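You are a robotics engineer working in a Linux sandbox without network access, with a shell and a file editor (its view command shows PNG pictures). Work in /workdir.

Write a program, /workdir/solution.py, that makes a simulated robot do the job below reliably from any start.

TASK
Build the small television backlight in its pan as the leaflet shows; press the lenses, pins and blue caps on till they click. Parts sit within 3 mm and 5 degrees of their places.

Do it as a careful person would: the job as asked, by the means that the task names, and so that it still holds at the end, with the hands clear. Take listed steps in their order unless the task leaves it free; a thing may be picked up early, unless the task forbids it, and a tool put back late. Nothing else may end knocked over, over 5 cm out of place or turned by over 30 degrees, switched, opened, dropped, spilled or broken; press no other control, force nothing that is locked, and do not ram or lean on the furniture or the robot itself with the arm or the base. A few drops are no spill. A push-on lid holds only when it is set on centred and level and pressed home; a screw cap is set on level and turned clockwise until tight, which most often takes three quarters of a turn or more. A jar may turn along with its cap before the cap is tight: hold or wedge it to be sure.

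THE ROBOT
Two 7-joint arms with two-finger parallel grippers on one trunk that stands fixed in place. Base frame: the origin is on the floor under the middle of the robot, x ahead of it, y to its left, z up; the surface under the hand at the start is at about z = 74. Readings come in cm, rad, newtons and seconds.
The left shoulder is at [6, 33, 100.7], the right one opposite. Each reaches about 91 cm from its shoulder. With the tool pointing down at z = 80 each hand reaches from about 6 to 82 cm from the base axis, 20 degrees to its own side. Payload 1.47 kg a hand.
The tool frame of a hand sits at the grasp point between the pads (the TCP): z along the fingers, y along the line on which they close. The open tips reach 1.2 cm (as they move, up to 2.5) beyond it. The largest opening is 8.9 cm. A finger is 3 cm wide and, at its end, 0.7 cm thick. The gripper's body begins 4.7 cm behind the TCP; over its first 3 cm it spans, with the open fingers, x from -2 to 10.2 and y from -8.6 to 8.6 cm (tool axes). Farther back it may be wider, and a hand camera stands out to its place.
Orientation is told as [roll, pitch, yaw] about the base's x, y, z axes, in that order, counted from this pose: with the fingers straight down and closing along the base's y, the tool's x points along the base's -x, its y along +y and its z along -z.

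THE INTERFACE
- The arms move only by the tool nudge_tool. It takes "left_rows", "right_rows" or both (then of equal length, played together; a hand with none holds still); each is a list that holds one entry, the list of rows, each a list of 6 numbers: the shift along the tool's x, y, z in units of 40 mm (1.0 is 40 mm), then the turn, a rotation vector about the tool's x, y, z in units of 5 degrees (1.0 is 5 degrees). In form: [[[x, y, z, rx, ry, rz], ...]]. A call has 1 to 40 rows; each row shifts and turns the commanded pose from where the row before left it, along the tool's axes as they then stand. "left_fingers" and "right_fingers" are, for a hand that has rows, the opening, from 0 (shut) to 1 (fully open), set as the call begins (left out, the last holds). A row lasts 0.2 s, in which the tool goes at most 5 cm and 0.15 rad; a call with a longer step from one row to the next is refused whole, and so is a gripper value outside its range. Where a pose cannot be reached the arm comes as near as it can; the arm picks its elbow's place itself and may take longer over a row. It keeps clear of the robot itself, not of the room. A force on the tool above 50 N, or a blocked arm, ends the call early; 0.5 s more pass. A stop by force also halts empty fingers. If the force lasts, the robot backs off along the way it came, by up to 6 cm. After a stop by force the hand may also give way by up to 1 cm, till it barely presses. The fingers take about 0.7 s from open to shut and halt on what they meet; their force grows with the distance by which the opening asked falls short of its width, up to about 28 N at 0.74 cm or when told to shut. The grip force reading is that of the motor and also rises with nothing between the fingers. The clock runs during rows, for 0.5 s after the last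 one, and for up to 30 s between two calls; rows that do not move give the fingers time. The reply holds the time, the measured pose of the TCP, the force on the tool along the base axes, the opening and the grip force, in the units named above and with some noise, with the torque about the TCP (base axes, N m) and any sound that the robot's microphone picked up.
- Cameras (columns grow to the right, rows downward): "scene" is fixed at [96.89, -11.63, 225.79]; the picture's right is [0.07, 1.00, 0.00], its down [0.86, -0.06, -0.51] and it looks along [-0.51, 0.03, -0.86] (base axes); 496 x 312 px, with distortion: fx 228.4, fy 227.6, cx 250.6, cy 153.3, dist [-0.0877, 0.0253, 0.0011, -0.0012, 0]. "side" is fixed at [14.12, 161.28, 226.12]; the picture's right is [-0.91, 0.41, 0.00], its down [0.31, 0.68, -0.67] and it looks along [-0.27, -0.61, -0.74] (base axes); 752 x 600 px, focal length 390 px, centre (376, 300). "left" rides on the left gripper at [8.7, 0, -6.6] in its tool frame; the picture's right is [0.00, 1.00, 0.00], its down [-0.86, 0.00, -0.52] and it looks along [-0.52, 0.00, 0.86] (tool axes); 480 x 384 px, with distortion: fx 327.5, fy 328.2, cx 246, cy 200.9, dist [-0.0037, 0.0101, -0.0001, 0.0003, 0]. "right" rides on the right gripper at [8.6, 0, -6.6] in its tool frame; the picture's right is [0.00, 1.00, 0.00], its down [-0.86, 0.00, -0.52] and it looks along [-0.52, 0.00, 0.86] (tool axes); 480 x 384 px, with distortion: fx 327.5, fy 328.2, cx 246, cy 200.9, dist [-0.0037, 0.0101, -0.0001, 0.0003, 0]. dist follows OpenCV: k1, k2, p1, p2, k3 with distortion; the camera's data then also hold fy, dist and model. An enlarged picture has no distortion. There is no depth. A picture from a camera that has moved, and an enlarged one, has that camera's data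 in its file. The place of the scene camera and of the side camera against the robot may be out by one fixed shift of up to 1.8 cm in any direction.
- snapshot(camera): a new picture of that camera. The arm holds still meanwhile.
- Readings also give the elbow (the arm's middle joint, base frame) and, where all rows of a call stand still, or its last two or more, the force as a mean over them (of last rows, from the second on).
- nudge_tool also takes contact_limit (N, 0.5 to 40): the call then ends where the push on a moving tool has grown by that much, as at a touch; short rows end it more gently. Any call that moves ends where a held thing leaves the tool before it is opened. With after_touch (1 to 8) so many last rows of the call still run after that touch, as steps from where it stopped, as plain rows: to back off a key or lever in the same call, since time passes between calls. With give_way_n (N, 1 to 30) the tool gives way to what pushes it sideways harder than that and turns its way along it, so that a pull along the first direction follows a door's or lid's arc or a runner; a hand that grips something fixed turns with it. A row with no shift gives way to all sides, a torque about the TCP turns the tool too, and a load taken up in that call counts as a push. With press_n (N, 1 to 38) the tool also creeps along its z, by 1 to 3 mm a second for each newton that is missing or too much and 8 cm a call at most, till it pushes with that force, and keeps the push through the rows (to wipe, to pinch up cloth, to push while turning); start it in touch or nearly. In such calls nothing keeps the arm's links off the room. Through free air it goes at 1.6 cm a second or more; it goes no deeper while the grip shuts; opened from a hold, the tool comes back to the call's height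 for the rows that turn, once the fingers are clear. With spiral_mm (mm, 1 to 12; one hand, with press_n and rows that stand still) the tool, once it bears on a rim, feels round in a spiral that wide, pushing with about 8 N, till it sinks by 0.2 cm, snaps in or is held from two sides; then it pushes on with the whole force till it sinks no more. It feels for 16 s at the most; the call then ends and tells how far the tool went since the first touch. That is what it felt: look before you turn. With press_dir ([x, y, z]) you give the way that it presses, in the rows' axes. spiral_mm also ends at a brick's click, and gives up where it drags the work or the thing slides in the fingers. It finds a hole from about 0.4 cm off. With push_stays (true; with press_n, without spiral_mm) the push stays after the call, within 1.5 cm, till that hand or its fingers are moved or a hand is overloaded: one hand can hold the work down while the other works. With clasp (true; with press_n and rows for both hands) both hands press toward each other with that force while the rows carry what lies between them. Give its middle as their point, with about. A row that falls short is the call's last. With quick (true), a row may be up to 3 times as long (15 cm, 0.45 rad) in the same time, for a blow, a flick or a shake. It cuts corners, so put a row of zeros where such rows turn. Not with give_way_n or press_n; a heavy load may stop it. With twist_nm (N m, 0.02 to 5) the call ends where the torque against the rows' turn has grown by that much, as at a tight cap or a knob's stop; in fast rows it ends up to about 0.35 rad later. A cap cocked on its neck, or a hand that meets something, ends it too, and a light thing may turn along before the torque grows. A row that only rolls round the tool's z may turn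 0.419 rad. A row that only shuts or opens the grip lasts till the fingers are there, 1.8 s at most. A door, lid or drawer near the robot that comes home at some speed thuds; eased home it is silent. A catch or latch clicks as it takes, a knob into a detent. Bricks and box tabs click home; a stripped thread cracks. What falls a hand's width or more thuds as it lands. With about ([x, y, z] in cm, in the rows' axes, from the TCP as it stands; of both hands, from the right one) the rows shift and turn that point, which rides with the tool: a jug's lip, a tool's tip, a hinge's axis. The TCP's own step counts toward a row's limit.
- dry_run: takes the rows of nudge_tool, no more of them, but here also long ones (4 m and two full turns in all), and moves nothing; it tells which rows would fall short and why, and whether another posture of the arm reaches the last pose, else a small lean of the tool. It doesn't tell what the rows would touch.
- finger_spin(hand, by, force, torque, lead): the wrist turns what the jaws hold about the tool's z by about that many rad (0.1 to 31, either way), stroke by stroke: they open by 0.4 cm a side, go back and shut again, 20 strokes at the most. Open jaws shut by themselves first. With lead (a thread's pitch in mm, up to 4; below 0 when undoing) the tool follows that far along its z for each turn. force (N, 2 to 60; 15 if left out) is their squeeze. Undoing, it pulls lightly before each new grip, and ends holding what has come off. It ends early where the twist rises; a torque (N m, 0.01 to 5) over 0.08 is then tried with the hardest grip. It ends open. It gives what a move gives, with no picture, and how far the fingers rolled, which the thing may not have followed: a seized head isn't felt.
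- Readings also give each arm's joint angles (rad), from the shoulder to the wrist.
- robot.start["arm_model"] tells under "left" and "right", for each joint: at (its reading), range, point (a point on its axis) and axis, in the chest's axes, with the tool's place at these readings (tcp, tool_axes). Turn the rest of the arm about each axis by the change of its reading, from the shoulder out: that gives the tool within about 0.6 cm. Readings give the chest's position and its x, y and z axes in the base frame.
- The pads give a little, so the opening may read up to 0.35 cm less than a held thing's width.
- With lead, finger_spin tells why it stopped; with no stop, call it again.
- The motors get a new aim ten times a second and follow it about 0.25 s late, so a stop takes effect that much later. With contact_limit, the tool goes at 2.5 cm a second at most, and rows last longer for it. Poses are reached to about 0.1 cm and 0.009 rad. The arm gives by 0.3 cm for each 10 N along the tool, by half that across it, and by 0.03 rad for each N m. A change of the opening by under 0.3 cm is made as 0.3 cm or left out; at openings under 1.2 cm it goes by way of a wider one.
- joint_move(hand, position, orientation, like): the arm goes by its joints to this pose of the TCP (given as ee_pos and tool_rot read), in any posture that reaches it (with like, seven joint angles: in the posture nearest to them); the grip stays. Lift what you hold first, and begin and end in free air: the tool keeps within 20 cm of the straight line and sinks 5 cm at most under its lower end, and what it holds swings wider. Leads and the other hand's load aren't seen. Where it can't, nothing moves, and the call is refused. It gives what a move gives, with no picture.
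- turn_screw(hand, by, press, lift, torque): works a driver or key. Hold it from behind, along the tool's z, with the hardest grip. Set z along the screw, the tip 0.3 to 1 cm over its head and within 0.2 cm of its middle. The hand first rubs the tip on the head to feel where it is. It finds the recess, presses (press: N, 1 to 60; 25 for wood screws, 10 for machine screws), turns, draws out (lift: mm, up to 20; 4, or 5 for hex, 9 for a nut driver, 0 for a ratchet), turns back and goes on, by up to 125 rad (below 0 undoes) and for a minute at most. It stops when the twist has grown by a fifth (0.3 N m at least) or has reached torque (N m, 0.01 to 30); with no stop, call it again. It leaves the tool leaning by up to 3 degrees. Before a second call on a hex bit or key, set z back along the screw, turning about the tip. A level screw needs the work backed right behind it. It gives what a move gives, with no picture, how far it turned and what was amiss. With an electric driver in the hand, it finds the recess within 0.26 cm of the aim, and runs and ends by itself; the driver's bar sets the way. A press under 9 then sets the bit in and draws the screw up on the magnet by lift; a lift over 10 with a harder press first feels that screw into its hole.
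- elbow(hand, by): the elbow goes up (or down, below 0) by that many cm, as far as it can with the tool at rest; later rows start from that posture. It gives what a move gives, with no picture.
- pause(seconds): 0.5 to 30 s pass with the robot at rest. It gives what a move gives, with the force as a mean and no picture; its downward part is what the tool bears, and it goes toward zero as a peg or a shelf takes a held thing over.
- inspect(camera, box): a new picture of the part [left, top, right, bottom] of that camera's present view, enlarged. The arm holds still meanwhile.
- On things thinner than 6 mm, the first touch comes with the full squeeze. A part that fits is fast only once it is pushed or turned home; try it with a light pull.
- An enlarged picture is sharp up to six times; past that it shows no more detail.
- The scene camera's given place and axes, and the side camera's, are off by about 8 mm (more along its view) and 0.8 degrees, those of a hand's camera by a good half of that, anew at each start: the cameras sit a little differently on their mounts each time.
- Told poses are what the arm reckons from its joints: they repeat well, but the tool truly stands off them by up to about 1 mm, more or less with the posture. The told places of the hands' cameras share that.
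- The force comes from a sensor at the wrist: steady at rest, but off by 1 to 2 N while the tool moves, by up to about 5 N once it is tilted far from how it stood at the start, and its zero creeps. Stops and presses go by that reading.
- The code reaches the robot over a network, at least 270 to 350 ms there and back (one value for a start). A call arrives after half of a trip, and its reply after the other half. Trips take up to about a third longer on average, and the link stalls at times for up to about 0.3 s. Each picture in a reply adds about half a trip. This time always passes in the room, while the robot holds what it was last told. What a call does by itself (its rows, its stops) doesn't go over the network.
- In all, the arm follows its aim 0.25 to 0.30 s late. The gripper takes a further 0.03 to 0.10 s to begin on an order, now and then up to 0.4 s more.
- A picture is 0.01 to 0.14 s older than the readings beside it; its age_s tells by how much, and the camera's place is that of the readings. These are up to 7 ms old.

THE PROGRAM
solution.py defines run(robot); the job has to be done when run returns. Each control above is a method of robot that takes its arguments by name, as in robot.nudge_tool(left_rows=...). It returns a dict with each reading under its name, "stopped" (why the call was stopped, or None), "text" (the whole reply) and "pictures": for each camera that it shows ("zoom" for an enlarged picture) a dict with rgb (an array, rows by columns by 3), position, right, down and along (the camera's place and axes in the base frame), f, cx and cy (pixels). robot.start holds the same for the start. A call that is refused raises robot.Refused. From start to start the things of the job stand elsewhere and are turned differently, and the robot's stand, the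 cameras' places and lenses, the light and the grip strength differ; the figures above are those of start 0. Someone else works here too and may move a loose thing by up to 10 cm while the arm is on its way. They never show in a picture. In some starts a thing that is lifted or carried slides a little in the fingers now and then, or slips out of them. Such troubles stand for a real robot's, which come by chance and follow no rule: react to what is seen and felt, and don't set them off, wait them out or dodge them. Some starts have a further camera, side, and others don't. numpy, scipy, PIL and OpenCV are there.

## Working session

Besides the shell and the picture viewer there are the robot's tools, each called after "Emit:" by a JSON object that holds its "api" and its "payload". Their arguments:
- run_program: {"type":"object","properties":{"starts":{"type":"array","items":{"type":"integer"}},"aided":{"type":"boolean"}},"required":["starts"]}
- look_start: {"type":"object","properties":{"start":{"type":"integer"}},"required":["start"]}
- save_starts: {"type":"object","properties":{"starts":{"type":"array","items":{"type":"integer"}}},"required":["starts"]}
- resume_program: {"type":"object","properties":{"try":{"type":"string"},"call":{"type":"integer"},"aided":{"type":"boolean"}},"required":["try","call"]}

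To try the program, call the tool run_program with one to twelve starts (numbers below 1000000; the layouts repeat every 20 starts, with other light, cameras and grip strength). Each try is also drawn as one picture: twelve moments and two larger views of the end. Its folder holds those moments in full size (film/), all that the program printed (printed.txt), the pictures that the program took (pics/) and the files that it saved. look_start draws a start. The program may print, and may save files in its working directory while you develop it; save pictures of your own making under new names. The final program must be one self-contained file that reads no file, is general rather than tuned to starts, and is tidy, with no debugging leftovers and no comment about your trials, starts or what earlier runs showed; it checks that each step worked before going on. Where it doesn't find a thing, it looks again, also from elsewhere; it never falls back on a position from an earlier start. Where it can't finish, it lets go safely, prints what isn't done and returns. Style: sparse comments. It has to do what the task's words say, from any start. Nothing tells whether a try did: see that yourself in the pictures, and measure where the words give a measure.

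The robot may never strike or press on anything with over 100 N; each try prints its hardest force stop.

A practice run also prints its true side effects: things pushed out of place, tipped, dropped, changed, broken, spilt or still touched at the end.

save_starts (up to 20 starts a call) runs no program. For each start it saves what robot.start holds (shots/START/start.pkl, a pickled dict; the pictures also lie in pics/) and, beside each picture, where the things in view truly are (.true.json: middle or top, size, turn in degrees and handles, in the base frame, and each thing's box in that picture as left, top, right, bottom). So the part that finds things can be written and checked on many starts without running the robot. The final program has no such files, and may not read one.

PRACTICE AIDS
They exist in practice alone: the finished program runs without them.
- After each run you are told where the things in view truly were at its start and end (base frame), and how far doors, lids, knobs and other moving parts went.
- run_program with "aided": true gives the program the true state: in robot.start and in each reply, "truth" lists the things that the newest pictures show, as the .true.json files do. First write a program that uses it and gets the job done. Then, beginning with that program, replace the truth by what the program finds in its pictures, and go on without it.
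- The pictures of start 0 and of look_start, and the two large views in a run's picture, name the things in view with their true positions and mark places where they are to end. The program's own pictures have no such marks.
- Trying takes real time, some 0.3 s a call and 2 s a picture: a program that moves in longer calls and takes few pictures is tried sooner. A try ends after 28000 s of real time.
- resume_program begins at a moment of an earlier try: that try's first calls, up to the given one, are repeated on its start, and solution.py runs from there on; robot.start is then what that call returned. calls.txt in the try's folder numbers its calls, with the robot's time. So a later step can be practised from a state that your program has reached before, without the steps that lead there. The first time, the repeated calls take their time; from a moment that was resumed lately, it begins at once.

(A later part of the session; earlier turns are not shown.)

```bash
cd /workdir && wc -l src/*.py && cat src/34_grasps.py
```

```text
   114 src/10_geometry.py
    60 src/20_view.py
   186 src/22_edges.py
   124 src/24_parts.py
    84 src/25_heights.py
   347 src/26_survey.py
   125 src/28_bench.py
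   275 src/30_hand.py
   459 src/34_grasps.py
   127 src/40_moves.py
   163 src/42_measure.py
   370 src/44_job.py
  2434 total
class Grasp:
    """A way to hold a thing: the tool's pose in the thing's axes, the opening on it and the opening before.

    The fingers may stop short by give; those of a thin grasp bear on the ground as they close."""

    def __init__(self, cost, pose, width, spare=0.7, give=0.0, use="fit", thin=False):
        self.cost, self.pose, self.width, self.wide = cost, pose, width, width + spare
        self.give, self.use, self.thin = give, use, thin


def pinch(rot, grip, avoid, edge=0, margin=0.1):
    """The pose of the fingertips whose pads best cover grip and keep off avoid; edge moves them to one side."""
    middle = grip.mean(0)
    grip, avoid = (grip - middle) @ rot, (avoid - middle) @ rot
    x = np.arange(-3.0, 3.0, 0.04)[:, None]
    tip = np.where(np.abs(avoid[:, 0] - x) < 1.5 + margin, avoid[:, 2] - margin, 9.0).min(1)
    tip = np.minimum(tip, grip[:, 2].max() + 0.7)
    depth = np.minimum(1.5 - np.abs(grip[:, 0] - x), tip[:, None] - grip[:, 2])
    cover = np.clip(depth, -0.05, 0.4).mean(1)
    k = np.argmax(cover - (0.5 if edge else 0.002) * np.abs(x[:, 0] - edge))
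    return Pose(middle + rot @ vec(x[k, 0], 0, tip[k]), rot), cover[k]


def behind_tips(pose, width):
    return pose.shifted(-tip_at(width) * pose.axis)


def by_corner(point, rot, tilt, width):
    """The tool pose that has the lowest corner of the fingertips at the point."""
    return Pose(point - rot @ vec(-1.5 * np.sign(tilt), 0, tip_at(width)), rot)


def strip_grasps():
    """Askew, the fingers only hold a strip that has air under it. One that lies on its face is turned end over end."""
    slants = [(skew, 0) for skew in (0, -13, 13, -26, 26)] + [(0, roll) for roll in (-9, 9, -18, 18, -28, 28)]
    for end, tilt, (skew, roll), u in itertools.product((0, 180), (29, 22, 15, 37, 45, 54, -15, -28), slants, np.arange(-4.2, 4.9, 1.0)):
        depth = 0.55 if skew else 0.2 + 0.9 * np.tan(np.radians(abs(roll)))
        pose = lying(0, 0, 0, end) @ Pose(rot=rot_x(roll)) @ by_corner(vec(u, 0, -depth), aim(skew, tilt), tilt, 1.8)
        cost = abs(tilt - 29) / 14 + abs(skew) / 6 + abs(roll) / 20 + ((u + 2.2) / 2.0) ** 2 * (1 if u < -2 else 0.5)
        extra = 1.8 / np.cos(np.radians(skew)) - 1.8 + 1.5 * np.sin(np.radians(abs(skew)))
        for spare in (0.9, 0.45):
            how = dict(width=1.8, spare=extra + spare, give=0.1 if skew else 0.33, thin=not skew)
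            yield Grasp(cost + 0.6 / spare, pose, use="shift" if roll else "fit", **how)
            if tilt < -20 and 3 < u < 4 and not skew and abs(roll) < 10:
                yield Grasp(abs(roll) / 5 + 0.6 / spare, OVERTURN @ pose, use="turn", **how)
            yield Grasp(cost + 0.6 / spare, OVERTURN @ pose, use="shift", **how)


def frame_grasps():
    """The best ones have a corner hole right under the camera."""
    places = [(u, -6.6, 0) for u in (0, -2.5, 2.5, -4.5, 4.5, -7, 7)] + [(10.6, v, 90) for v in (0, -2.5, 2.5)]
    for half, (u, v, way), end, tilt, roll in itertools.product((0, 180), places, (0, 180), (0, 12, 25, 38), (0, -12, 12)):
        pose = by_corner(vec(u, v, 0.2), aim(way + end, tilt, roll), tilt, 1.6)
        pose = pose.shifted(-1.3 * np.sign(tilt) * flat(pose.R[:, 0]))
        ahead = (6.6 if way else 10.6) - (v if way else u) * (-1 if end else 1)
        cost = tilt / 25 + abs(roll) / 3 + way / 30 + min(abs(ahead - 6.1) / 1.5, 3)
        yield Grasp(cost, lying(0, 0, 0, half) @ pose, 1.6, 1.2, 0.1)


def diffuser_grasps():
    tab = np.array([(u, 0, 0.1) for u in np.arange(11.7, 13.3, 0.2)])
    avoid = np.array([(11.5, 0, z) for z in np.arange(-2, 0.3, 0.1)] + [(u, 0, -1.2) for u in np.arange(8, 18, 0.1)])
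    for half, end, tilt, roll in itertools.product((0, 180), (0, 180), (0, 15, 30, 42), (0, -10, 10, -20, 20)):
        pose = pinch(aim(end, tilt, roll), tab, avoid)[0]
        yield Grasp(tilt / 25 + abs(roll) / 3 + end / 360, lying(0, 0, 0, half) @ behind_tips(pose, 2.4), 2.4, 1.2)
    for half, end, tilt, skew in itertools.product((0, 180), (0, 180), (30, 45), (-30, -15, 15, 30)):
        pose = by_corner(vec(12.6, 0, -0.5), aim(end + skew, tilt), tilt, 2.4)
        yield Grasp(abs(skew) / 5, lying(0, 0, 0, half) @ pose, 2.4, 1.6, use="shift")
    for half in (0, 180):
        yield Grasp(8, lying(0, 0, 0, half) @ by_corner(vec(11.6, 0, -0.2), aim(0, 8), 8, 2.4), 2.4, 1.2, 0.33, thin=True)


def reflector_grasps():
    places = [(u, -5.85, 0) for u in (0, -2, 2, -4, 4, -6, 6)] + [(9.85, v, 90) for v in (0, -2, 2)]
    for half, (u, v, way), end, tilt in itertools.product((0, 180), places, (0, 180), (0, 15, 30, 42)):
        wall = Pose((u, v, 1.78), rot_z(way) @ rot_x(26))
        pose = wall @ by_corner(vec(0, 0, -0.7 - tilt / 60), aim(end, tilt), tilt, 0.5)
        yield Grasp(tilt / 12 + (np.hypot(u, v) - 5.85) / 3, lying(0, 0, 0, half) @ pose, 0.1, 1.3)


# For each round kind: the stretches (from, to, radius) by which it can be gripped, the best first, and the
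# height that the pads must stay above when it goes in.
WAISTS = {LENS: ([(0.05, 0.58, 0.88)], 0.02), CAP: ([(0.15, 1.05, 0.65)], 0.15),
          PIN: ([(0.4, 1.05, 0.42), (0.02, 0.11, 0.7), (-0.35, -0.1, 0.2)], 0.13)}
# The leans at which it rests, each with the leans from which it settles there.
RESTS = {LENS: [(0, 0, 45), (90, 80, 97), (180, 140, 180)], CAP: [(0, 0, 33), (90, 60, 122), (180, 147, 180)],
         PIN: [(38.5, 32, 46), (106, 62, 150), (180, 151, 180)]}
# The tilt at which the tool sets down a part that it turns.
STROKES = {LENS: 75, CAP: 66, PIN: 66, STRIP: 84}


def ground_line(kind, rot, down):
    """Points along the plane on which the turned part would stand if this way were down."""
    reach = np.max(kind.solid[::7] @ rot.T @ down)
    return reach * down + np.outer(np.arange(-5, 5, 0.05), np.cross(EY, down))


@functools.lru_cache(None)
def round_pinch(kind, lean, tilt, skew, waist, use, edge):
    """For a part that leans toward the camera's side: a tool pose in its axes, the opening, the cover and the give."""
    low, high, radius = WAISTS[kind][0][waist]
    if abs(skew) == 90:
        low = high = radius = kind.middle[2]
    rot, tool = rot_z(skew) @ rot_y(lean), aim(0, tilt)
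    avoid = [ground_line(kind, rot, -UP)]
    if kind is PIN:
        points = kind.solid[np.hypot(kind.solid[:, 0], kind.solid[:, 1]) > radius + 0.1] @ rot.T
        avoid.append(points[np.abs(points[:, 1]) > radius - 0.05])
    if use == "fit":
        avoid.append(rot @ (WAISTS[kind][1] * UP) + np.outer(np.arange(-5, 5, 0.05), rot[:, 0]))
    elif use == "turn":
        avoid.append(ground_line(kind, rot, rot_y(STROKES[kind] - tilt) @ -UP))
    grip = np.outer(np.linspace(low, high, 7), rot[:, 2])
    pose, cover = pinch(tool, grip, np.vstack(avoid), edge)
    risen = pose.inv()(grip - np.arange(0.0, 0.65, 0.05)[:, None, None] * UP)
    held = np.any((np.abs(risen[..., 0]) < 1.42) & (risen[..., 2] < -0.08), axis=1)
    give = min(0.05 * np.argmin(np.r_[held[1:], False]), 0.25 if kind is PIN else 0.6)
    return Pose(rot=rot.T) @ behind_tips(pose, 2 * radius), 2 * radius, cover, give


def round_use(kind, lean, tilt):
    """What a square grip is good for, and its cost; the part leans toward the camera's side."""
    if -8 <= tilt + lean <= 50:
        best = 15 if kind is LENS else 25
        return "fit", abs(tilt - best) / 40 + abs(tilt + lean - best) / 25
    if any(lean - (STROKES[kind] - tilt) <= high and rest < lean - 25 for rest, _, high in RESTS[kind]):
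        return "turn", abs(tilt) / 25
    return "shift", abs(tilt - 25) / 25


def round_grasps(kind, lean):
    """The grasps of a part at the origin that leans toward x."""
    level = lean % 180 == 0
    turns = [(az, 1) for az in range(0, 360, 10)] if level else [(0, 1), (0, -1)]
    skews = (0,) if level else (0, -15, 15, -30, 30) + (-90, 90) * (kind is not PIN and 70 < lean < 110)
    for (az, side), tilt, skew, waist in itertools.product(turns, (25, 15, 32, 39, 46, 54, 7, 0, -8, -18, -30), skews,
                                                           range(len(WAISTS[kind][0]))):
        stance = Pose(rot=rot_z(az) @ rot_y(lean) @ rot_z(90 - 90 * side))
        use, cost = round_use(kind, side * lean, tilt)
        if use == "fit" and (waist or skew) or use == "turn" and (abs(skew) > 20 or waist and lean < 150):
            use, cost = "shift", abs(tilt - 25) / 25
        slant = abs(wrap(skew, 90))
        for edge in (0, -1.1, 1.1):
            tool, width, cover, give = round_pinch(kind, side * lean, tilt, skew, waist, use, edge)
            ways = [(1.0, 0), (0.5, 0)] + [(1.0, -14), (1.0, 14)] * (use == "shift" and not edge)
            for spare, roll in ways if cover > 0.06 else ():
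                rolled = tool @ Pose((0, 0, 2.5), rot_x(roll)) @ Pose((0, 0, -2.5))
                yield Grasp(cost + 6 * (0.4 - cover) + slant / 8 + abs(roll) / 5 + waist + 0.7 / spare + abs(edge),
                            stance @ rolled, width, spare + slant / 25, give, use)


@functools.lru_cache(40)
def all_grasps(kind, lean):
    """The grasps of a kind, and their poses stacked."""
    fixed = {STRIP: strip_grasps, FRAME: frame_grasps, DIFFUSER: diffuser_grasps, REFLECTOR: reflector_grasps}
    grasps = list(round_grasps(kind, lean) if kind.round else fixed[kind]())
    return grasps, *stack([g.pose for g in grasps])


def footing(thing, pan):
    """The axes in which the thing's grasps are told, and the lean of a round one."""
    if not thing.kind.round:
        return thing.pose, 0
    lean = round(angle(thing.pose.axis, UP))
    if min(lean, 180 - lean) < 12:
        return lying(*thing.pose.p, pan.yaw), 180 * (lean > 90)
    return lying(*thing.pose.p, heading(thing.pose.axis)), lean


def stack(poses):
    return np.array([p.p for p in poses]), np.array([p.R for p in poses])


# For each kind: its seats in the pan, how far above its seat it first meets anything, how far above it may
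# be let go, and how far the fingers open to let go.
SEATS = {STRIP: ([lying(u, 0, BED, 90) for u in BEDS], 0.6, 0.15, 0.8),
         LENS: ([lying(u, v, BED + 0.16) for u, v in LEDS], 0.2, 0.1, 0.8),
         REFLECTOR: ([lying(0, 0, BED + 0.16)], 1.9, 1.8, 0.9),
         PIN: ([lying(u, v, SOCKET + 0.01) for u, v in SOCKETS], 0.55, 0.1, 0.8),
         DIFFUSER: ([lying(0, 0, RIM)], POST_TOP - RIM, 0.1, 0.8),
         FRAME: ([lying(0, 0, RIM + 0.2)], POST_TOP - RIM - 0.2, 0.2, 0.8),
         CAP: ([lying(u, v, RIM + 1.1) for u, v in POSTS], POST_TOP - RIM - 1.1, 0.1, 0.8)}


def plan_seat(arm, heights, pan, kind, hold, width, seats):
    """The easiest (cost, seat, turn about it) for a part that sits at hold in the tool's axes, or None."""
    turns = range(0, 360, 12) if kind.round else (0, 180)
    options = [(seat, yaw) for seat in seats for yaw in turns]
    back = hold.inv()
    p, rot = stack([pan @ seat @ lying(0, 0, 0, yaw) for seat, yaw in options])
    p, rot = p + rot @ back.p, rot @ back.R
    costs = arm.strain(p, rot) + np.where((rot[:, 2, 2] < -0.55) & (rot[:, 2, 0] > -0.5), 0, np.inf)
    if kind is LENS:
        costs += 1.5 * (np.abs(rot[:, :, 1] @ pan.R[:, 0]) > 0.88)
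    for k in np.argsort(costs)[:40]:
        if np.isfinite(costs[k]):
            gap = arm.clearance(heights, Pose(p[k], rot[k]), width, width + SEATS[kind][3])
            if gap > -SEATS[kind][2] - 0.07 * (kind is STRIP):
                return costs[k] - 2 * min(gap, 0), *options[k]
    return None


def lookout(arm, heights, target):
    """The tool pose over the load's seat from which the camera sees past the load."""
    kind = arm.load.kind
    tool = target.shifted((SEATS[kind][1] + 2.2) * UP) @ arm.hold.inv()
    ahead, aside = unit(flat(tool.R[:, 0])), unit(flat(tool.R[:, 1]))
    if kind is STRIP:
        crossed = [lying(*target.p, spin) @ Pose(-target.p) @ tool for spin in (-40, 40, -25, 25)]
        swings = vec(*[abs(wrap(attitude(pose.R)[0] - attitude(arm.goal.R)[0])) for pose in crossed])
        tool = crossed[np.argmin(arm.strain(*stack(crossed)) + swings / 60 + vec(0, 0, 1, 1))]
        return tool.shifted(np.clip(0.8 - arm.clearance(heights, tool, arm.width, arm.width), 0, 3) * UP)
    if kind is FRAME:
        return tool.shifted(2.0 * aside * np.sign(aside @ (arm.shoulder - tool.p)))
    return tool.shifted((8.0 if kind is DIFFUSER and arm.hold.p[0] > 3 else -2.0) * ahead)


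def open_views(arm, heights, thing, poses):
    """Those of the tool poses from which a round part is in plain sight, made up to two views by other ones."""
    middle = thing.middle
    points = middle + ring(0, 0, 0.2, 0.6)[:, :3]
    eye = lambda pose: pose(arm.eye.p)
    sight = lambda pose: heights.in_sight(points, eye(pose))
    poses = [pose for pose in poses if sight(pose) > 0.7]
    spare = [arm.facing(middle, arm.bearing(middle) + az, tilt, 17) for az in (0, -35, 35, -70, 70) for tilt in (31, 18, 44, 5, 55)]
    while len(poses) + len(thing.views) < 2:
        eyes = [eye(pose) for pose in poses] + [view.pose.p for view in thing.views]
        novelty = lambda pose: min([25.0] + [angle(eye(pose) - middle, other - middle) for other in eyes])
        costs = arm.strain(*stack(spare)) + [-10 * sight(p) - novelty(p) / 6 + angle(eye(p) - middle, UP) / 40 for p in spare]
        poses.insert(0, spare[np.argmin(costs)])
    return poses


def ways_out(heights, thing):
    """How much of a strip is under other things (all, if one lies on it) and the shifts that free it, the shortest first."""
    under = thing.pose(slab(5.1, 0.9, 0.0)[::11])
    over = heights.at(under) - under[:, 2]
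    covered = over > 0.65
    if np.mean(covered & (over < 1.35)) > 0.004:
        return 1.0, []
    own, ways = Heights(np.zeros_like(heights.z), [thing]) if covered.any() else None, []
    for way in range(0, 360, 15) if covered.any() else ():
        shifts = np.outer(np.arange(0.3, 7.0, 0.3), rot_z(thing.pose.yaw + way) @ EX)
        trail = under + shifts[:, None]
        rise = heights.at(trail) - under[:, 2]
        blocked = np.maximum.accumulate(np.mean((rise > 0.3) & (own.close[cells(trail)] == 0), axis=1) > 0.004)
        free = np.flatnonzero(~blocked[2:] & np.all(rise[:-2] < 0.65, axis=1))
        ways += list(shifts[free[:1] + 2])
    return covered.mean(), sorted(ways, key=norm)


def plan_pick(arms, heights, thing, pan, seats, present=None):
    """The easiest (cost, arm, grasp) for the thing, or None; present is an (arm, tool pose) to keep near to.

    Without seats the thing is only to be moved."""
    kind, (axes, lean) = thing.kind, footing(thing, pan)
    covered, ways = ways_out(heights, thing) if kind is STRIP else (0.0, [])
    if covered > (0.45 if ways else 0.03):
        return None
    grasps, p, rot = all_grasps(kind, lean)
    p, rot = axes(p), axes.R @ rot
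    patience = 0.6 ** len(thing.missed)
    detour = {"fit": 0.0, "turn": 8.0 * patience, "shift": 16.0 * patience} if seats else {"fit": 0.0, "turn": 0.0, "shift": 2.0}
    own = np.array([g.cost + detour[g.use] + 8 * g.thin * abs(r[2, 1]) for g, r in zip(grasps, rot)])
    own[(rot[:, 2, 2] > -0.55) | (rot[:, 2, 0] < -0.6)] = np.inf
    unlike = lambda tool: np.linalg.norm(p - tool.p, axis=1) + 3 * np.linalg.norm(rot - tool.R, axis=(1, 2))
    for tool in thing.missed:
        own += 5 * np.exp(-unlike(tool) / 2.5)
    best, onward = None, {}
    for arm in arms:
        costs = own + arm.strain(p, rot)
        if present:
            costs += 0.3 * np.minimum(unlike(present[1]), 4) if arm is present[0] else 1.5
        for k in np.argsort(costs)[:4000]:
            if costs[k] >= (best[0] if best else np.inf):
                break
            grasp, tool = copy.copy(grasps[k]), Pose(p[k], rot[k])
            gap = arm.clearance(heights, tool, grasp.width, grasp.wide)
            if gap < -grasp.give:
                continue
            grasp.pose = thing.pose.inv() @ tool
            cost = costs[k] - 6 * min(gap, 0) - 40 * min(gap + 0.22, 0)
            if grasp.use == "fit" and seats:
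                key = (arm.side, *np.round(rot[k, 2], 2)) if kind.round else (arm.side, *np.round(grasp.pose.p, 2))
                if key not in onward:
                    onward[key] = plan_seat(arm, heights, pan, kind, grasp.pose.inv(), grasp.width, seats)
                cost += onward[key][0] if onward[key] else detour["shift"]
            if not best or cost < best[0]:
                best = cost, arm, grasp
    return best


def fallen(kind, pose):
    """How a part that is let go at this pose comes to lie: a strip that stands on its end or edge topples."""
    for rest, low, high in RESTS.get(kind, ()):
        if low <= angle(pose.axis, UP) <= high:
            return resting(kind, rot_z(heading(pose.axis)) @ rot_y(rest), pose(kind.middle), pose(kind.outside)[:, 2].min())
    for k, half in enumerate((5.1, 0.9) if kind is STRIP else ()):
        if abs(pose.R[2, k]) > 0.7:
            up = pose.R[:, k] * np.sign(pose.R[2, k])
            return lying(*(pose.p - half * up + half * unit(flat(up))), heading(up) - 90 * k)
    return pose


def stood_up(pose, tool):
    """The pose of a slanting strip once the fingers have raised it on its edge."""
    across = tool.R[:, 1] * np.sign(tool.R[:, 1] @ pose.axis)
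    along = unit(pose.R[:, 0] - across * (across @ pose.R[:, 0]))
    low = pose(STRIP.hull)[:, 2].min() + 5.1 * abs(along[2])
    middle = pose.p - across * (across @ (pose.p - tool.p))
    return Pose((*middle[:2], low + 0.9), np.c_[along, np.cross(across, along), across])


def rest_stances(arm):
    """The (cost, tilt, roll) with which the tool can set its load down."""
    kind, hold = arm.load.kind, arm.hold
    ways = [] if kind.round else [rot_x(lean) @ hold.R.T for lean in (0, 180, 57, -57)]
    _, tilt, roll = attitude(next((rot for rot in ways if rot[2, 2] < -0.45), arm.origin.R))
    if arm.grasp.use != "turn":
        return [(0.0, tilt, roll)]
    if kind is STRIP:
        return [(0.0, STROKES[kind], 0), (20.0, tilt, roll)]
    lean = lambda t: angle(aim(0, t) @ hold.axis, UP)
    return [(0.1 * abs(lean(t) - rest) + 0.15 * max(t - 70, 0), t, 0) for t in range(30, 77, 2) for rest, low, high in RESTS[kind]
            if low <= lean(t) <= high and rest < lean(tilt) - 25] + [(20.0, tilt, roll)]


def rest_poses(arm, helper, bench, heights, spared):
    """Many (cost, tool pose) at which to set the load down, away from the spared things and handy for the helper."""
    kind, hold, fingers = arm.load.kind, arm.hold, hand_points(*[round(arm.width, 1)] * 2)[0]
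    small = kind.round or kind is STRIP
    taken = (heights.z > bench.table + 0.01) | swell((Heights(bench.level, spared).z > bench.table).astype(np.uint8), 2.5 if small else 0.5)
    top = bench.top if small else swell(bench.top, 2.0)
    room = cv2.distanceTransform(top & (1 - taken), cv2.DIST_L2, 5) * CELL
    spots = grid(1.5, 0.0).reshape(-1, 3)
    spots = spots[(room[cells(spots)] > 2.0) & (np.linalg.norm(spots - flat(helper.shoulder), axis=1) < 76)]
    away = np.degrees(np.arctan2(*(spots - helper.shoulder)[:, 1::-1].T))
    far = np.linalg.norm(spots - flat(helper.shoulder), axis=1)
    handy = 0.3 * np.maximum(np.abs(far - 56) - 7, 0) + 0.02 * np.linalg.norm(spots - flat(arm.goal.p), axis=1)
    handy += sum(6 * np.exp(-np.linalg.norm(spots - flat(stop), axis=1) / 3) for stop in arm.load.stops)
    p, rot, costs = [], [], []
    for (cost, tilt, roll), az in itertools.product(rest_stances(arm), range(0, 360, 15)):
        r = aim(az, tilt, roll)
        held = Pose(rot=r) @ hold
        part = fallen(kind, held)
        middle = flat(part(kind.middle))
        least = room[cells(spots[:, None] + part(kind.solid[::len(kind.solid) // (40 if kind.round else 300) + 1]) - middle)].min(1)
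        own = cost + handy + np.where(least > 0.4, 0.8 * np.maximum(3.5 - least, 0) ** 2, np.inf)
        if kind.round and 20 < angle(part.axis, UP) < 160:
            own += 0.06 * np.maximum(np.abs(wrap(heading(part.axis) - away)) - 80, 0)
        elif kind is STRIP and part.axis[2] < 0:
            own += 0.1 * np.maximum(45 - np.abs(wrap(part.yaw - away, 180)), 0)
        low = min(held(kind.outside)[:, 2].min(), np.min(fingers @ r[2]) + 0.5)
        p.append(spots - middle + (bench.table - low) * UP)
        rot.append(np.broadcast_to(r, (len(spots), 3, 3)))
        costs.append(own)
    p, rot, costs = np.vstack(p), np.vstack(rot), np.concatenate(costs)
    costs += arm.strain(p, rot)
    return ((costs[k], Pose(p[k], rot[k])) for k in np.argsort(costs)[:6000])


def plan_rest(arms, arm, bench, seats, spared):
    """The tool pose at which to set the load down so that it is the easiest to take again."""
    kind, heights, pan = arm.load.kind, bench.heights(arm.load), bench.pan.pose
    helper = min(arms, key=lambda a: norm(pan.p - a.shoulder))
    best, tried = (np.inf, arm.origin), []
    for cost, tool in rest_poses(arm, helper, bench, heights, spared):
        if cost + 3 >= best[0] or len(tried) == 6:
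            break
        there = Thing(kind, fallen(kind, tool @ arm.hold))
        novel = all(norm(there.middle - p) > 4 for p in tried)
        if novel and arm.clearance(heights, tool, arm.width, arm.width + 1.2) > (-0.35 if kind.round else -1.0):
            tried.append(there.middle)
            plan = plan_pick(arms, heights, there, pan, seats)
            cost += plan[0] if plan else 60
            best = (cost, tool) if cost < best[0] else best
    return best[1]


def sweep(middle, shift, spin):
    """The steps of a shift along the bench with a spin about the middle."""
    count = max(2, int(norm(shift) / 0.4 + abs(spin) / 4))
    return [lying(*(middle + t * shift), t * spin) @ Pose(-middle) for t in np.arange(1, count + 1) / count]


def strip_touches(arms, thing, spin):
    """The (arm, tool pose, opening) with which the fingertips may bear on a strip."""
    pose, width = thing.pose, 7.6 if spin else 0.0
    points = [pose((u, 0, 0.16 * (pose.axis[2] > 0))) for u in ((0,) if spin else (0, -1.2, 1.2, -4, 4))]
    turns = (-90, 90) if spin else (0, -20, 20, -40, 40, -60, 60, -80, 80, -100, 100)
    for point, tilt, turned, arm in itertools.product(points, (20, 12, 32, -12, 39, 46, 5, 55, 64), turns, arms):
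        yield arm, by_corner(point, aim(turned + (pose.yaw if spin else arm.bearing(pose.p)), tilt), tilt, width), width


def wedges(arms, heights, thing):
    """The (arm, tool pose, opening) with which the slanted ends of the shut fingers hook a round part, the surest first."""
    points, found = thing.pose(thing.kind.underside), []
    slants = itertools.product((0, 10, 20, 32, 45, 58, -10, -20, -30), (0, -10, 10, -20, 20, -32, 32))
    for (tilt, roll), turned, arm in itertools.product(list(slants)[1:], range(-120, 121, 15), arms):
        rot = aim(arm.bearing(thing.middle) + turned, tilt, roll)
        touch, slope = points[np.argmin(points @ rot[:, 2])], angle(rot[:, 2], -UP)
        for depth in (0.45, 0.22, 0.1):
            tool = Pose(touch - rot @ vec(np.sign(tilt) * (depth - 1.5), np.sign(roll) * (0.76 - depth), tip_at(0)), rot)
            strain = arm.strain(*stack([tool]))[0]
            if strain > 2.5:
                break
            if arm.clearance(heights, tool, 0.0, 0.0) > 0.05:
                found.append((strain + 0.5 / depth + 30 / min(slope, 30), arm, tool))
                break
    return [(arm, tool, 0.0) for _, arm, tool in sorted(found, key=lambda f: f[0])]


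def plan_slide(touches, heights, steps):
    """The first of the touches with which the hand can follow the steps, or None."""
    for arm, tool, width in touches:
        way = [tool] + [step @ tool for step in steps[::-3]]
        if arm.strain(*stack(way)).max() < 2.5 and all(arm.clearance(heights, p, width, width) > 0.05 for p in way):
            return arm, tool, width
    return None


def hindrance(arms, heights, thing):
    """How far out and how hemmed in a thing lies."""
    middle = thing.middle
    about = thing.pose(slab(6.0, 3.0, 0.0)[::37]) if thing.kind is STRIP else middle + disc(2.6, 0.0)[::13]
    far = min(norm(flat(middle - arm.shoulder)) for arm in arms)
    return 0.8 * max(far - 64, 0) + 25 * np.mean(np.clip(heights.at(about) - middle[2], 0, 1))


def plan_drag(arms, bench, thing, seats):
    """The drag (cost, steps, arm, tool pose, opening) to where the thing is the easiest to take, or None."""
    kind, pose, heights, top = thing.kind, thing.pose, bench.heights(thing), bench.top
    if kind is STRIP:
        under = pose(slab(4.9, 0.7, 0.0 if pose.axis[2] > 0 else 0.3)[::23])
        moves = [(d, 0) for d in (2.5, 4, 7, 11, 16)] + [(d, spin) for d in (2, 4, 7) for spin in (-25, 25, -40, 40, -60, 60)]
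    else:
        under, moves = pose(kind.middle + 0.8 * (kind.underside - kind.middle)), [(0.7, 0), (1.3, 0), (2.4, 0), (4, 0), (7, 0)]
    efforts = sorted((0.4 * distance + 4 / distance + abs(spin) / 12, distance, spin) for distance, spin in moves)
    best, yaw = None, pose.yaw if kind is STRIP else bench.pan.pose.yaw
    hooks = wedges(arms, heights, thing) if kind.round else None
    for (effort, distance, spin), way in itertools.product(efforts, range(0, 360, 30 if kind is STRIP else 15)):
        if best and effort + 2 > best[0] or distance * abs(np.sin(np.radians(way))) > 7.1:
            continue
        ahead = rot_z(yaw + way) @ EX
        steps = sweep(thing.middle, ahead * distance, spin)
        touches = [h for h in hooks if angle(flat(h[1].axis), ahead) < 24] if kind.round else strip_touches(arms, thing, spin)
        trail = np.array([step(under) for step in steps])
        ground = heights.at(trail)
        ceiling = np.minimum(np.minimum.accumulate(ground), under[:, 2] + 0.1) + 0.12
        base, there = ground[-1].max(), steps[-1] @ pose
        if touches and np.all(ground[1:] < ceiling[1:]) and top[cells(trail)].all() and np.mean(ground[-1] > base - 0.15) > 0.8:
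            level = lying(*there.p[:2], base, there.yaw) @ (Pose() if there.axis[2] > 0 else Pose(0.14 * UP) @ OVERTURN)
            there = Thing(kind, resting(kind, there.R, there(kind.middle), base) if kind.round else level)
            plan = plan_pick(arms, heights, there, bench.pan.pose, seats)
            cost = effort + (plan[0] if plan else 40 + hindrance(arms, heights, there))
            cost += sum(10 * np.exp(-norm(flat(there.middle - p)) / 2) for p in thing.stops)
            slide = (not best or cost < best[0]) and plan_slide(touches, heights, steps)
            best = (cost, steps, *slide) if slide else best
    return best
```

```bash
cd /workdir && cat src/44_job.py src/40_moves.py
```

```text
HOVER = 3.5
STEPS = (STRIP, LENS, REFLECTOR, PIN, DIFFUSER, FRAME, CAP)
TIME_LIMIT = 3000.0


class Job(Crew):
    def free_seats(self, kind):
        taken = [t.seat.p for t in self.bench.all(kind) if t.seat is not None]
        return [seat for seat in SEATS[kind][0] if all(norm(flat(seat.p - p)) > 1 for p in taken)]

    def plan(self, thing, seats, present=None, heights=None):
        return plan_pick(self.arms, heights or self.bench.heights(thing), thing, self.bench.pan.pose, seats, present)

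    def install(self, kind):
        """Fits all the parts of a kind; returns whether they are in."""
        bench = self.bench
        for _ in range(8 + 5 * COUNTS[kind]):
            if not self.free_seats(kind) or max(arm.reply["time"] for arm in self.arms) > TIME_LIMIT:
                break
            if not bench.loose(kind) and not self.search(kind):
                break
            merit = lambda t: 0.5 * t.pose.p[2] if kind is STRIP else 0.9 * t.sure
            thing = min(bench.loose(kind), key=lambda t: t.tries - merit(t) + 0.002 * norm(t.pose.p - bench.pan.pose.p))
            if thing.cramped:
                self.attempt(self.make_room, thing)
            self.attempt(self.fit_part, thing)
            self.checkpoint()  # DEV
        return not self.free_seats(kind)

    def attempt(self, step, thing):
        """Does a step with the thing; after a setback the hands are emptied and a lost part is looked for."""
        try:
            if thing in self.bench.things:
                step(thing)
        except (Setback, self.robot.Refused) as setback:
            print(f"{thing.kind.name}: {setback}")
            thing.tries += 1
            thing.cramped = isinstance(setback, Cramped)
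            if isinstance(setback, Lost):
                self.bench.forget(setback.thing)
                if setback.thing.sure:
                    self.search(setback.thing.kind)
            elif self.busy and self.busy.load:
                self.attempt(self.put_back, self.busy.load)

    def fit_part(self, thing):
        """Takes the thing and fits it, or sets it down where it can be taken better."""
        kind, bench = thing.kind, self.bench
        arm = self.pick(thing, self.free_seats(kind))
        self.feel(arm)
        for again in range(4 * (arm.grasp.use != "turn")):
            choice = plan_seat(arm, bench.heights(thing), bench.pan.pose, kind, arm.hold, arm.width, self.free_seats(kind))
            if not choice:
                break
            target = self.sight(arm, *choice[1:])
            if self.push_home(arm, target):
                return self.leave(arm, choice[1] @ lying(0, 0, 0, choice[2]))
            if again and kind in (LENS, CAP) and arm.at(arm.hold.p)[2] < target.p[2] + 0.45:
                return self.tamp(arm, target, choice[1])
            arm.rise(2.0, 0.5)
            self.feel(arm)
            if kind is FRAME:
                self.find_pan(arm)
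        self.set_down(arm)

    def move_aside(self, thing, spared=()):
        arm = self.pick(thing, [])
        self.feel(arm)
        self.set_down(arm, spared)

    def make_room(self, thing):
        """Drags the thing out of its corner, or else moves away a loose part that is in the way."""
        bench, seats = self.bench, self.free_seats(thing.kind)
        thing.cramped = False
        if bench.pinning(thing) and thing.tries < 5:
            return self.move_aside(bench.pinning(thing), [thing])
        if self.plan(thing, seats):
            return
        drag = (thing.kind is STRIP or thing.kind.round) and plan_drag(self.arms, bench, thing, seats)
        if not drag or drag[0] > 40:
            for other in self.neighbours(thing):
                if self.plan(thing, seats, heights=bench.heights(thing, other)) and self.plan(other, []):
                    return self.move_aside(other, [thing])
        if drag:
            self.drag(thing, *drag[1:])

    def neighbours(self, thing):
        """The loose parts near the thing on which it doesn't rest, the nearest first."""
        bench, under = self.bench, thing.pose(thing.kind.underside)
        apart = lambda other: np.linalg.norm(other.pose(other.kind.underside) - thing.middle, axis=1).min()
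        near = [t for kind in (STRIP, LENS, PIN, CAP, FRAME, REFLECTOR) for t in bench.loose(kind) if t is not thing and apart(t) < 8]
        rises = {t: Heights(bench.level, [t]).at(under) for t in near}
        bears = lambda t: np.mean((rises[t] > bench.table) & (np.abs(rises[t] - under[:, 2]) < 0.3)) > 0.02
        return sorted([t for t in near if not bears(t)], key=apart)

    def drag(self, thing, steps, arm, tool, width):
        print("   drag", thing.kind.name, arm.side, tool.p, attitude(tool.R), steps[-1](thing.middle), round(steps[-1].yaw))  # DEV
        self.travel(arm, tool.shifted(HOVER * UP), width)
        if not arm.lower(HOVER - 0.8, 0.5, 4.0):
            arm.settle(tool.shifted(0.8 * UP), vec(0, 0, 2.5)[None], 0.08)
            arm.lower(*((1.05, 0.06, 1.5) if thing.kind.round else (1.4, 0.09, 2.0)))
        print("      on it", arm.at.p - tool.p, arm.force)  # DEV
        if thing.kind.round:
            arm.play([arm.goal.shifted(0.08 * arm.down)])
            arm.move(steps[-1] @ arm.goal, step=0.15, contact_limit=12.0)
        else:
            arm.press(4.0, 4)
            arm.press(4.0, 1, [step @ arm.goal for step in steps])
        arm.rise(HOVER, 0.7)
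        thing.stops.append(thing.middle)
        thing.pose = steps[int(0.93 * len(steps))] @ thing.pose

    def clear_rim(self):
        """Moves the caps that the diffuser and the frame would put out of reach."""
        bench = self.bench
        for _ in range(3):
            while bench.missing(CAP) > 0 and self.search(CAP):
                pass
            for cap in bench.loose(CAP):
                later = Heights(bench.ground, [t for t in bench.things if t is not cap and t.kind not in (DIFFUSER, FRAME)] + self.covers())
                beyond = np.abs(bench.pan.pose.inv()(cap.middle)[:2]) - (11.3, 7.3)
                if beyond.max() < 2.5 or not self.plan(cap, [], heights=later):
                    self.attempt(self.move_aside, cap)

    def covers(self):
        return [Thing(kind, self.bench.pan.pose @ SEATS[kind][0][0]) for kind in (DIFFUSER, FRAME)]

    def examine(self, arm, thing, hover, width):
        """Looks at the thing on the way to the hover pose and from it, or from where nothing hides it."""
        kind, poses, heights = thing.kind, [hover], self.bench.heights()
        if not thing.views and (kind.round or kind is STRIP):
            aside = unit(flat(hover.R[:, 1])) * np.sign(hover.R[:, 1] @ (arm.shoulder - hover.p))
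            back = 0.12 * max(attitude(hover.R)[1] - 20, 0) * unit(flat(hover.R[:, 0]))
            poses.insert(0, hover.shifted(5.5 * aside + 2 * UP - back))
        others = self.bench.heights(thing)
        for pose in open_views(arm, others, thing, poses) if kind.round else poses:
            self.travel(arm, pose.shifted(max(0.0, 0.8 - arm.clearance(heights, pose, width, width)) * UP), width)
            margin = 1.3 if thing.measured or thing.lost_at is None else 2.0
            thing.views = thing.views[-2:] + [arm.picture(thing.pose(kind.hull), margin)]
        found = remeasure(thing, others, 0.1 * (self.bench.failures(kind, thing.middle) == 1))
        if found is None:
            raise Lost(thing, "it isn't where it was seen")
        thing.pose, thing.measured = found, True

    def approach(self, thing, seats):
        """Looks closely at the thing till it is clear how to take it; returns the arm and the grasp."""
        plan, thing.views = self.plan(thing, seats), []
        for _ in range(4):
            if plan:
                arm, tool, width = plan[1], thing.pose @ plan[2].pose, plan[2].wide
            else:
                arm, width = self.nearest(thing.middle), 4.0
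                tool = by_corner(thing.middle + 2 * UP, aim(arm.bearing(thing.middle), 42), 42, width)
            self.examine(arm, thing, tool.shifted(HOVER * UP), width)
            plan = self.plan(thing, seats, (arm, tool))
            if not plan or self.bench.pinning(thing) and thing.tries < 4:
                raise Cramped("there is no room for the fingers")
            step = tool.inv() @ thing.pose @ plan[2].pose
            if plan[1] is arm and norm(step.p) < 3.2 and norm(rotvec_of(step.R)) < 0.45:
                break
        print("   pick", thing.kind.name, plan[1].side, plan[2].use, round(plan[0], 1), (thing.pose @ plan[2].pose).p.round(1), attitude((thing.pose @ plan[2].pose).R).round())  # DEV
        return plan[1:]

    def pick(self, thing, seats):
        """Takes the thing; returns the arm that has it."""
        arm, grasp = self.approach(thing, seats)
        tool, tips = thing.pose @ grasp.pose, vec(0, 0, 2.5)
        thing.missed.append(tool)
        self.travel(arm, tool.shifted(HOVER * UP), grasp.wide)
        short = lambda: arm.at(tips)[2] - tool(tips)[2]
        touched = arm.lower(HOVER - 0.7, 0.5, 4.0)
        if not touched:
            arm.settle(tool.shifted(0.7 * UP), tips[None], 0.12)
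            touched = arm.lower(short() + 0.15 * grasp.thin, 0.09, 2.0)
            if not touched and short() > 0.06:
                touched = arm.lower(short(), 0.06, 2.0)
            if grasp.thin and touched:
                arm.play([arm.goal.shifted(0.25 * arm.down)])
        if short() < grasp.give + 0.25:
            if touched:
                arm.grip(grasp.width - 0.1)
            arm.grip(0)
        print("      short %.2f %s width %.2f" % (short(), touched, arm.width), arm.force)  # DEV
        if thing.kind is STRIP and not arm.asked and 0.08 < arm.width < 0.5:
            thing.pose, grasp.width, grasp.use = stood_up(thing.pose, arm.at), arm.width, "shift"
        if abs(arm.width - grasp.width) > 0.45 + 0.5 * (grasp.use == "shift") * (arm.width > grasp.width) or arm.asked:
            arm.grip(max(grasp.wide, arm.width + 0.4))
            arm.rise(HOVER)
            if thing.pose.score < 0.62 and thing.kind.round and len(thing.missed) > 1:
                thing.measured = False
                raise Lost(thing, "the fingers don't find it")
            raise Setback("the fingers didn't close on it")
        arm.take(thing, grasp)
        if thing.kind is STRIP:
            self.draw_out(arm)
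        arm.rise(2.0, 0.5)
        return arm

    def draw_out(self, arm):
        """Draws the gripped strip out from under whatever lies on it."""
        heights = self.bench.heights(arm.load)
        gap = lambda shift: arm.clearance(heights, arm.at.shifted(shift), arm.width, arm.width)
        for way in ways_out(heights, arm.load)[1]:
            if min(gap(way / 2), gap(way)) > min(gap(0), 0) - 0.1:
                print("      draw out", way)  # DEV
                return arm.move(arm.goal.shifted(0.3 * UP), arm.goal.shifted(way + 0.3 * UP), step=0.4, contact_limit=10.0)

    def feel(self, arm, points=()):
        """Looks at how the load sits in the fingers; returns the view, which also shows the points."""
        arm.check_load()
        kind = arm.load.kind
        view = arm.picture(np.vstack([(arm.at @ arm.hold)(kind.hull), *points]), 0.9)
        arm.hold = measure_hold(view, kind, arm.hold)
        return view

    def sight(self, arm, seat, yaw):
        """Looks at the held part beside its seat; returns the pose in which it is to end."""
        kind, bench = arm.load.kind, self.bench
        for second in (False, True):
            target = bench.pan.pose @ seat @ lying(0, 0, 0, yaw)
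            self.travel(arm, lookout(arm, bench.heights(arm.load), target))
            close = self.feel(arm, [target(kind.hull)])
            view = arm.picture() if kind.round or kind is STRIP else close
            for v in (view, close):
                shroud(v, kind, arm.at @ arm.hold)
            pan = measure_pan([view], bench, 0.0 if kind is FRAME else 1.0)
            print("      pan %.2f" % pan.score, pan.p - bench.pan.pose.p, round(pan.yaw - bench.pan.pose.yaw, 2), round(angle(pan.axis, UP), 2))  # DEV
            near = norm(pan.p - bench.pan.pose.p) < 0.4
            if pan.score > (0.4 if second else 0.6 if near else 0.7):
                bench.move_pan(pan)
                break
            if not second:
                self.find_pan(arm)
        target = measure_seat(close, bench, kind, bench.pan.pose @ seat) @ lying(0, 0, 0, yaw)
        bench.move_pan(lying(*bench.pan.pose.p[:2], bench.table, bench.pan.pose.yaw))
        now = arm.goal.R @ arm.hold.R
        return Pose(target.p, upright(now[:, 2]).T @ now if kind.round else rot_z(target.yaw))

    def find_pan(self, arm):
        bench = self.bench
        built = Kind(PAN.name, landmarks(bench), [PAN.hull], RIM)
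        views = []
        for distance, aside in ((28, 0), (34, 7)):
            self.cross(arm, arm.facing(bench.pan.pose.p + aside * EY, 0, 28, distance, -8))
            views.append(arm.picture())
            if arm.load:
                shroud(views[-1], arm.load.kind, arm.at @ arm.hold)
        others = [t.pose.p for t in bench.things if t.kind in (BOARD, REST, BLOCK)]
        for pose in find_large(views, built, bench.table, others):
            print("      pan found %.2f" % pose.score, pose.p - bench.pan.pose.p, pose.yaw)  # DEV
            if pose.score > 0.62 and norm(pose.p - bench.pan.pose.p) < 12:
                bench.move_pan(lying(*pose.p[:2], bench.table, bench.pan.pose.yaw + wrap(pose.yaw - bench.pan.pose.yaw, 180)))

    def push_home(self, arm, target):
        """Lowers the held part onto its seat; returns whether it got there."""
        kind = arm.load.kind
        entry, drop = SEATS[kind][1:3]
        above = target.shifted((entry + 0.3) * UP) @ arm.hold.inv()
        arm.move(above.shifted((1.9 if kind is STRIP else 1.0) * UP), above, step=1.0)
        arm.settle(above, arm.hold(kind.hull), 0.06 if kind.round else 0.09)
        arm.check_load()
        print("      aim", attitude(above.R).round(), arm.at(arm.hold.p) - above(arm.hold.p), np.degrees(rotvec_of(arm.at.R @ above.R.T)))  # DEV
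        height = lambda: arm.at(arm.hold.p)[2] - target.p[2]
        arm.clicked = False
        if kind.round:
            arm.lower(height() + 0.2, 0.1, 3.0)
            print("      down", round(height(), 2))  # DEV
            for astray in (height() > {LENS: 0.45, PIN: 0.38, CAP: 0.75}[kind], True):
                if not arm.clicked:
                    if astray:
                        arm.circle(0.22)
                        print("      circled", round(height(), 2))  # DEV
                    arm.click()
                    print("      press", arm.clicked, arm.at(arm.hold.p) - target.p)  # DEV
            return arm.clicked
        if kind is not REFLECTOR:
            arm.lower(0.85, 0.04, 5.0, 0.1)
            print("      sway", round(height(), 2), arm.force)  # DEV
        arm.lower(height() + 0.2, 0.12, 4.0)
        print("      down", round(height(), 2), arm.force)  # DEV
        if kind is STRIP and height() > drop + 0.2:
            arm.circle(0.22)
            arm.lower(height() + 0.2, 0.12, 4.0)
            print("      circled", round(height(), 2), arm.force)  # DEV
        return height() < max(drop + 0.2, entry / 2)

    def tamp(self, arm, target, seat):
        """Lets go of a part that is on its seat, and presses it home from above with the shut fingertips."""
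        thing = arm.load
        arm.release(SEATS[thing.kind][3])
        arm.rise(HOVER, 0.7)
        thing.pose = target
        az, tilt, _ = attitude(arm.goal.R)
        tool = by_corner(target.p + rot_z(az) @ vec(-0.15, 0, thing.kind.hull[:, 2].max()), aim(az, max(tilt, 8)), 8, 0.0)
        arm.move(tool.shifted(2.0 * UP), step=1.0, width=0)
        arm.move(tool.shifted(0.9 * UP), step=0.5)
        arm.settle(tool.shifted(0.9 * UP), vec(0, 0, 2.5)[None], 0.1)
        arm.lower(1.2, 0.1, 3.0)
        arm.click()
        print("      tamp", arm.clicked, arm.at.p - tool.p)  # DEV
        arm.rise(HOVER, 0.7)
        if not arm.clicked:
            raise Setback("it doesn't click")
        thing.seat = seat

    def leave(self, arm, seat):
        """Lets the part go and checks that it sits in its seat."""
        thing, kind, bench = arm.load, arm.load.kind, self.bench
        arm.release(SEATS[kind][3])
        arm.rise(HOVER)
        thing.pose = bench.pan.pose @ seat
        if not kind.round:
            if kind is not STRIP:
                self.cross(arm, arm.facing(thing.pose.p, 0, 28, 26, -3))
            view = arm.picture(thing.pose(kind.hull), 3.5)
            found = fit([view], kind.shape, thing.pose, (0.3, 0.3, 0.1, 1, 1, 1.5), (0.8, 0.4, 0.2, 0.1))
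            shroud(view, kind, found)
            pan = measure_pan([view], bench)
            pan = pan if pan.score > 0.6 and kind in (STRIP, REFLECTOR) else bench.pan.pose
            misses = (pan.inv() @ found)(kind.hull[::2]) - seat(kind.hull[::2])
            print("      seated %.2f pan %.2f" % (found.score, getattr(pan, "score", 0)), misses.round(2).tolist())  # DEV
            if found.score < 0.4:
                raise Lost(thing, "it isn't in its place")
            if np.abs(misses[:, :2]).max() > 0.45:
                thing.pose = found
                raise Setback("it doesn't sit right")
            if kind in (DIFFUSER, FRAME):
                bench.move_pan(lying(*found.p[:2], bench.table, found.yaw - seat.yaw))
        thing.seat = seat

    def set_down(self, arm, spared=()):
        bench = self.bench
        tool = plan_rest(self.arms, arm, bench, self.free_seats(arm.load.kind), [*spared, *self.covers()])
        print("   set down", tool.p, attitude(tool.R), angle((tool @ arm.hold).axis, UP))  # DEV
        self.travel(arm, tool.shifted(2.0 * UP))
        arm.load.missed = []
        arm.load.stops.append((tool @ arm.hold).p)
        self.let_go(arm, 2.0)

    def put_back(self, thing):
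        arm = self.busy
        back = self.cross(arm, arm.origin.shifted(2.0 * UP), margin=3.0)
        self.let_go(arm, 2.0 if back else arm.at.p[2] - self.bench.table)

    def let_go(self, arm, depth):
        """Lowers the load till it rests, and leaves it there."""
        arm.lower(depth - 0.5, 0.4, 4.0) or arm.lower(1.0, 0.06, 1.5)
        arm.load.pose = fallen(arm.load.kind, arm.at @ arm.hold)
        slant = abs(arm.at.R[2, 1])
        if slant > 0.35:
            arm.rise(0.7 * slant)
        arm.release(1.0 + 0.6 * (slant > 0.35))
        arm.rise(HOVER, 0.7)

    def build(self):
        """Does the steps in their order; returns the kinds that are not all in."""
        self.survey()
        for k, kind in enumerate(STEPS):
            if kind is DIFFUSER:
                self.clear_rim()
            if not self.bench.all(PAN) or not self.install(kind):
                return STEPS[k:]
        return ()


def run(robot):
    job = Job(robot)
    undone = job.build()
    job.park()
    print("Not done: " + ", ".join(kind.name for kind in undone) if undone else "The backlight is built.")
SWEEPS = [[(76, 30), (50, 30), (50, 6), (76, 6), (76, -12), (50, -12), (50, -34), (76, -34), (76, -56), (50, -56)],
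          [(82, 42), (62, 42), (44, 42), (44, 18), (63, 18), (84, 18), (83, -3), (63, -3), (44, -3), (44, -24),
           (63, -24), (84, -24), (84, -45), (63, -45), (44, -45), (55, -66), (76, -66)]]


class Crew:
    """The two arms over the bench: getting about and looking."""

    def __init__(self, robot):
        self.robot = robot
        self.arms = [Arm(robot, "left"), Arm(robot, "right")]
        self.bench = Bench(74.0)
        self.busy = None

    def nearest(self, point):
        return min(self.arms, key=lambda arm: norm(flat(point - arm.shoulder)))

    def rest_pose(self, arm):
        return Pose((55, 58 * arm.sign, self.bench.table + 21), aim(20 * arm.sign, 15))

    def park(self):
        arm, self.busy = self.busy, None
        if arm and not self.cross(arm, self.rest_pose(arm)):
            self.untangle(arm)

    def untangle(self, arm):
        """Brings the joints back to the middle of their range, by way of a pose with the upper arm upright."""
        rest = self.rest_pose(arm)
        self.cross(arm, rest.shifted(vec(-6, -3 * arm.sign, 1)), margin=4.0)
        arm.rise(max(0.0, self.bench.table + 18 - arm.goal.p[2]), 2.0)
        try:
            arm.unwind(rest)
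        except self.robot.Refused:
            print(f"the {arm.side} arm keeps its posture")

    def cross(self, arm, goal, width=None, margin=1.6):
        """Takes the hand and its load up, across and down, clear of everything; returns whether it got there."""
        heights = self.bench.heights(arm.load)
        wide = max(arm.width, width or 0)
        near, far = hand_points(round(wide, 1), round(wide, 1))
        gaps = []
        for pose in [arm.goal] + arm.path(arm.goal, goal, 2.0):
            gaps += [heights.gap(pose(near[::3]), True), heights.gap(pose(far), True)]
            if arm.load:
                gaps.append(heights.gap((pose @ arm.hold)(arm.load.kind.underside), True))
        lift = max(0.0, margin - min(gaps)) * UP
        start = arm.goal.shifted(lift)
        if wide > arm.width + 3 and gaps[0] < 4:
            arm.move(start.shifted(2 * UP), step=2.0)
        rise = arm.path(arm.goal, start, 1.5) + [start] if start.p[2] > arm.goal.p[2] + 0.2 else []
        arm.play(rise + arm.path(start, goal.shifted(lift), 3.0 if arm.load else 4.5), width=width)
        arm.check_load()
        if norm(flat(arm.at.p - goal.p)) > 1.5 or norm(rotvec_of(arm.at.R @ goal.R.T)) > 0.15:
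            return False
        if norm(arm.goal.p - goal.p) > 0.01:
            arm.move(goal, step=1.5)
            arm.check_load()
        return arm.is_at(goal)

    def travel(self, arm, goal, width=None):
        if self.busy is not arm:
            self.park()
        self.busy = arm
        if goal.p[2] < self.bench.table + 15 and (abs(arm.joints[2]) > 1.9 or abs(arm.joints[4]) > 2.4) and not arm.load:
            print("      untangle", arm.joints)  # DEV
            self.untangle(arm)
        if not self.cross(arm, goal, width):
            print("      fell short", arm.at.p - goal.p, arm.joints)  # DEV
            self.untangle(arm)
            if not self.cross(arm, goal, width, 2.5):
                arm.unreached.append(goal)
                raise Setback("the arm can't get there")

    def overview(self, places, distance=32):
        """A view from above of each place."""
        views = {arm: [] for arm in self.arms}
        for x, y in places:
            point = vec(x, y, self.bench.table)
            arm = self.nearest(point)
            tries = [arm.facing(point, az, tilt, distance) for az, tilt in ((0, 31), (arm.bearing(point), 38), (arm.bearing(point), 50))]
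            pose = next((p for p, cost in zip(tries, arm.strain(*stack(tries))) if cost < 1.5), tries[-1])
            if self.busy is not arm:
                self.park()
            self.busy = arm
            if not self.cross(arm, pose, OPEN) and norm(arm.at.p - pose.p) > 5:
                self.untangle(arm)
                self.cross(arm, pose, OPEN)
            views[arm].append(arm.picture())
        for arm, own in views.items():
            if own and not arm.calibrated:
                arm.calibrate(own)
        return [view for own in views.values() for view in own]

    def survey(self):
        for arm in self.arms:
            arm.unwind(Pose((44, 47 * arm.sign, self.bench.table + 24), aim(0, 25)))
        bench, views = self.bench, []
        for sweep in SWEEPS:
            views += self.overview(sweep)
            for kind in COUNTS:
                if kind is LENS:
                    bench.chart(views)
                bench.find(views, kind)
            if not any(bench.missing(kind) for kind in (PAN, STRIP, REFLECTOR, DIFFUSER, FRAME)):
                break
        bench.chart(views)

    def search(self, kind):
        """Looks for parts of this kind, first where one got lost and then all over the bench; returns whether any turned up."""
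        bench, views, known = self.bench, [], len(self.bench.all(kind))
        nearby, misled, about = [], 0, bench.last_seen.get(kind)
        if about is not None:
            misled = bench.failures(kind, about, 16.0)
            middle = vec(np.clip(about[0], 48, 80), about[1], 0)
            nearby = [[(middle + rot_z(az + 50 * misled) @ (5.5 * EX))[:2] for az in (120, 0, -120)]]
        for sweep in nearby + SWEEPS:
            close = len(sweep) == 3 and kind.round
            fresh = self.overview(sweep, 25 if close else 32)
            views += fresh
            bench.find(views, kind, True, about, 0.46 if sweep is SWEEPS[-1] else 0.5 + 0.035 * misled * close)
            print("   search", kind.name, [(t.pose.p.round(1), round(t.pose.score, 2)) for t in bench.all(kind)[known:]])  # DEV
            for thing in bench.all(kind)[known:]:
                thing.lost_at = about
            if len(bench.all(kind)) > known:
                bench.chart(fresh)
                return True
        return False
```

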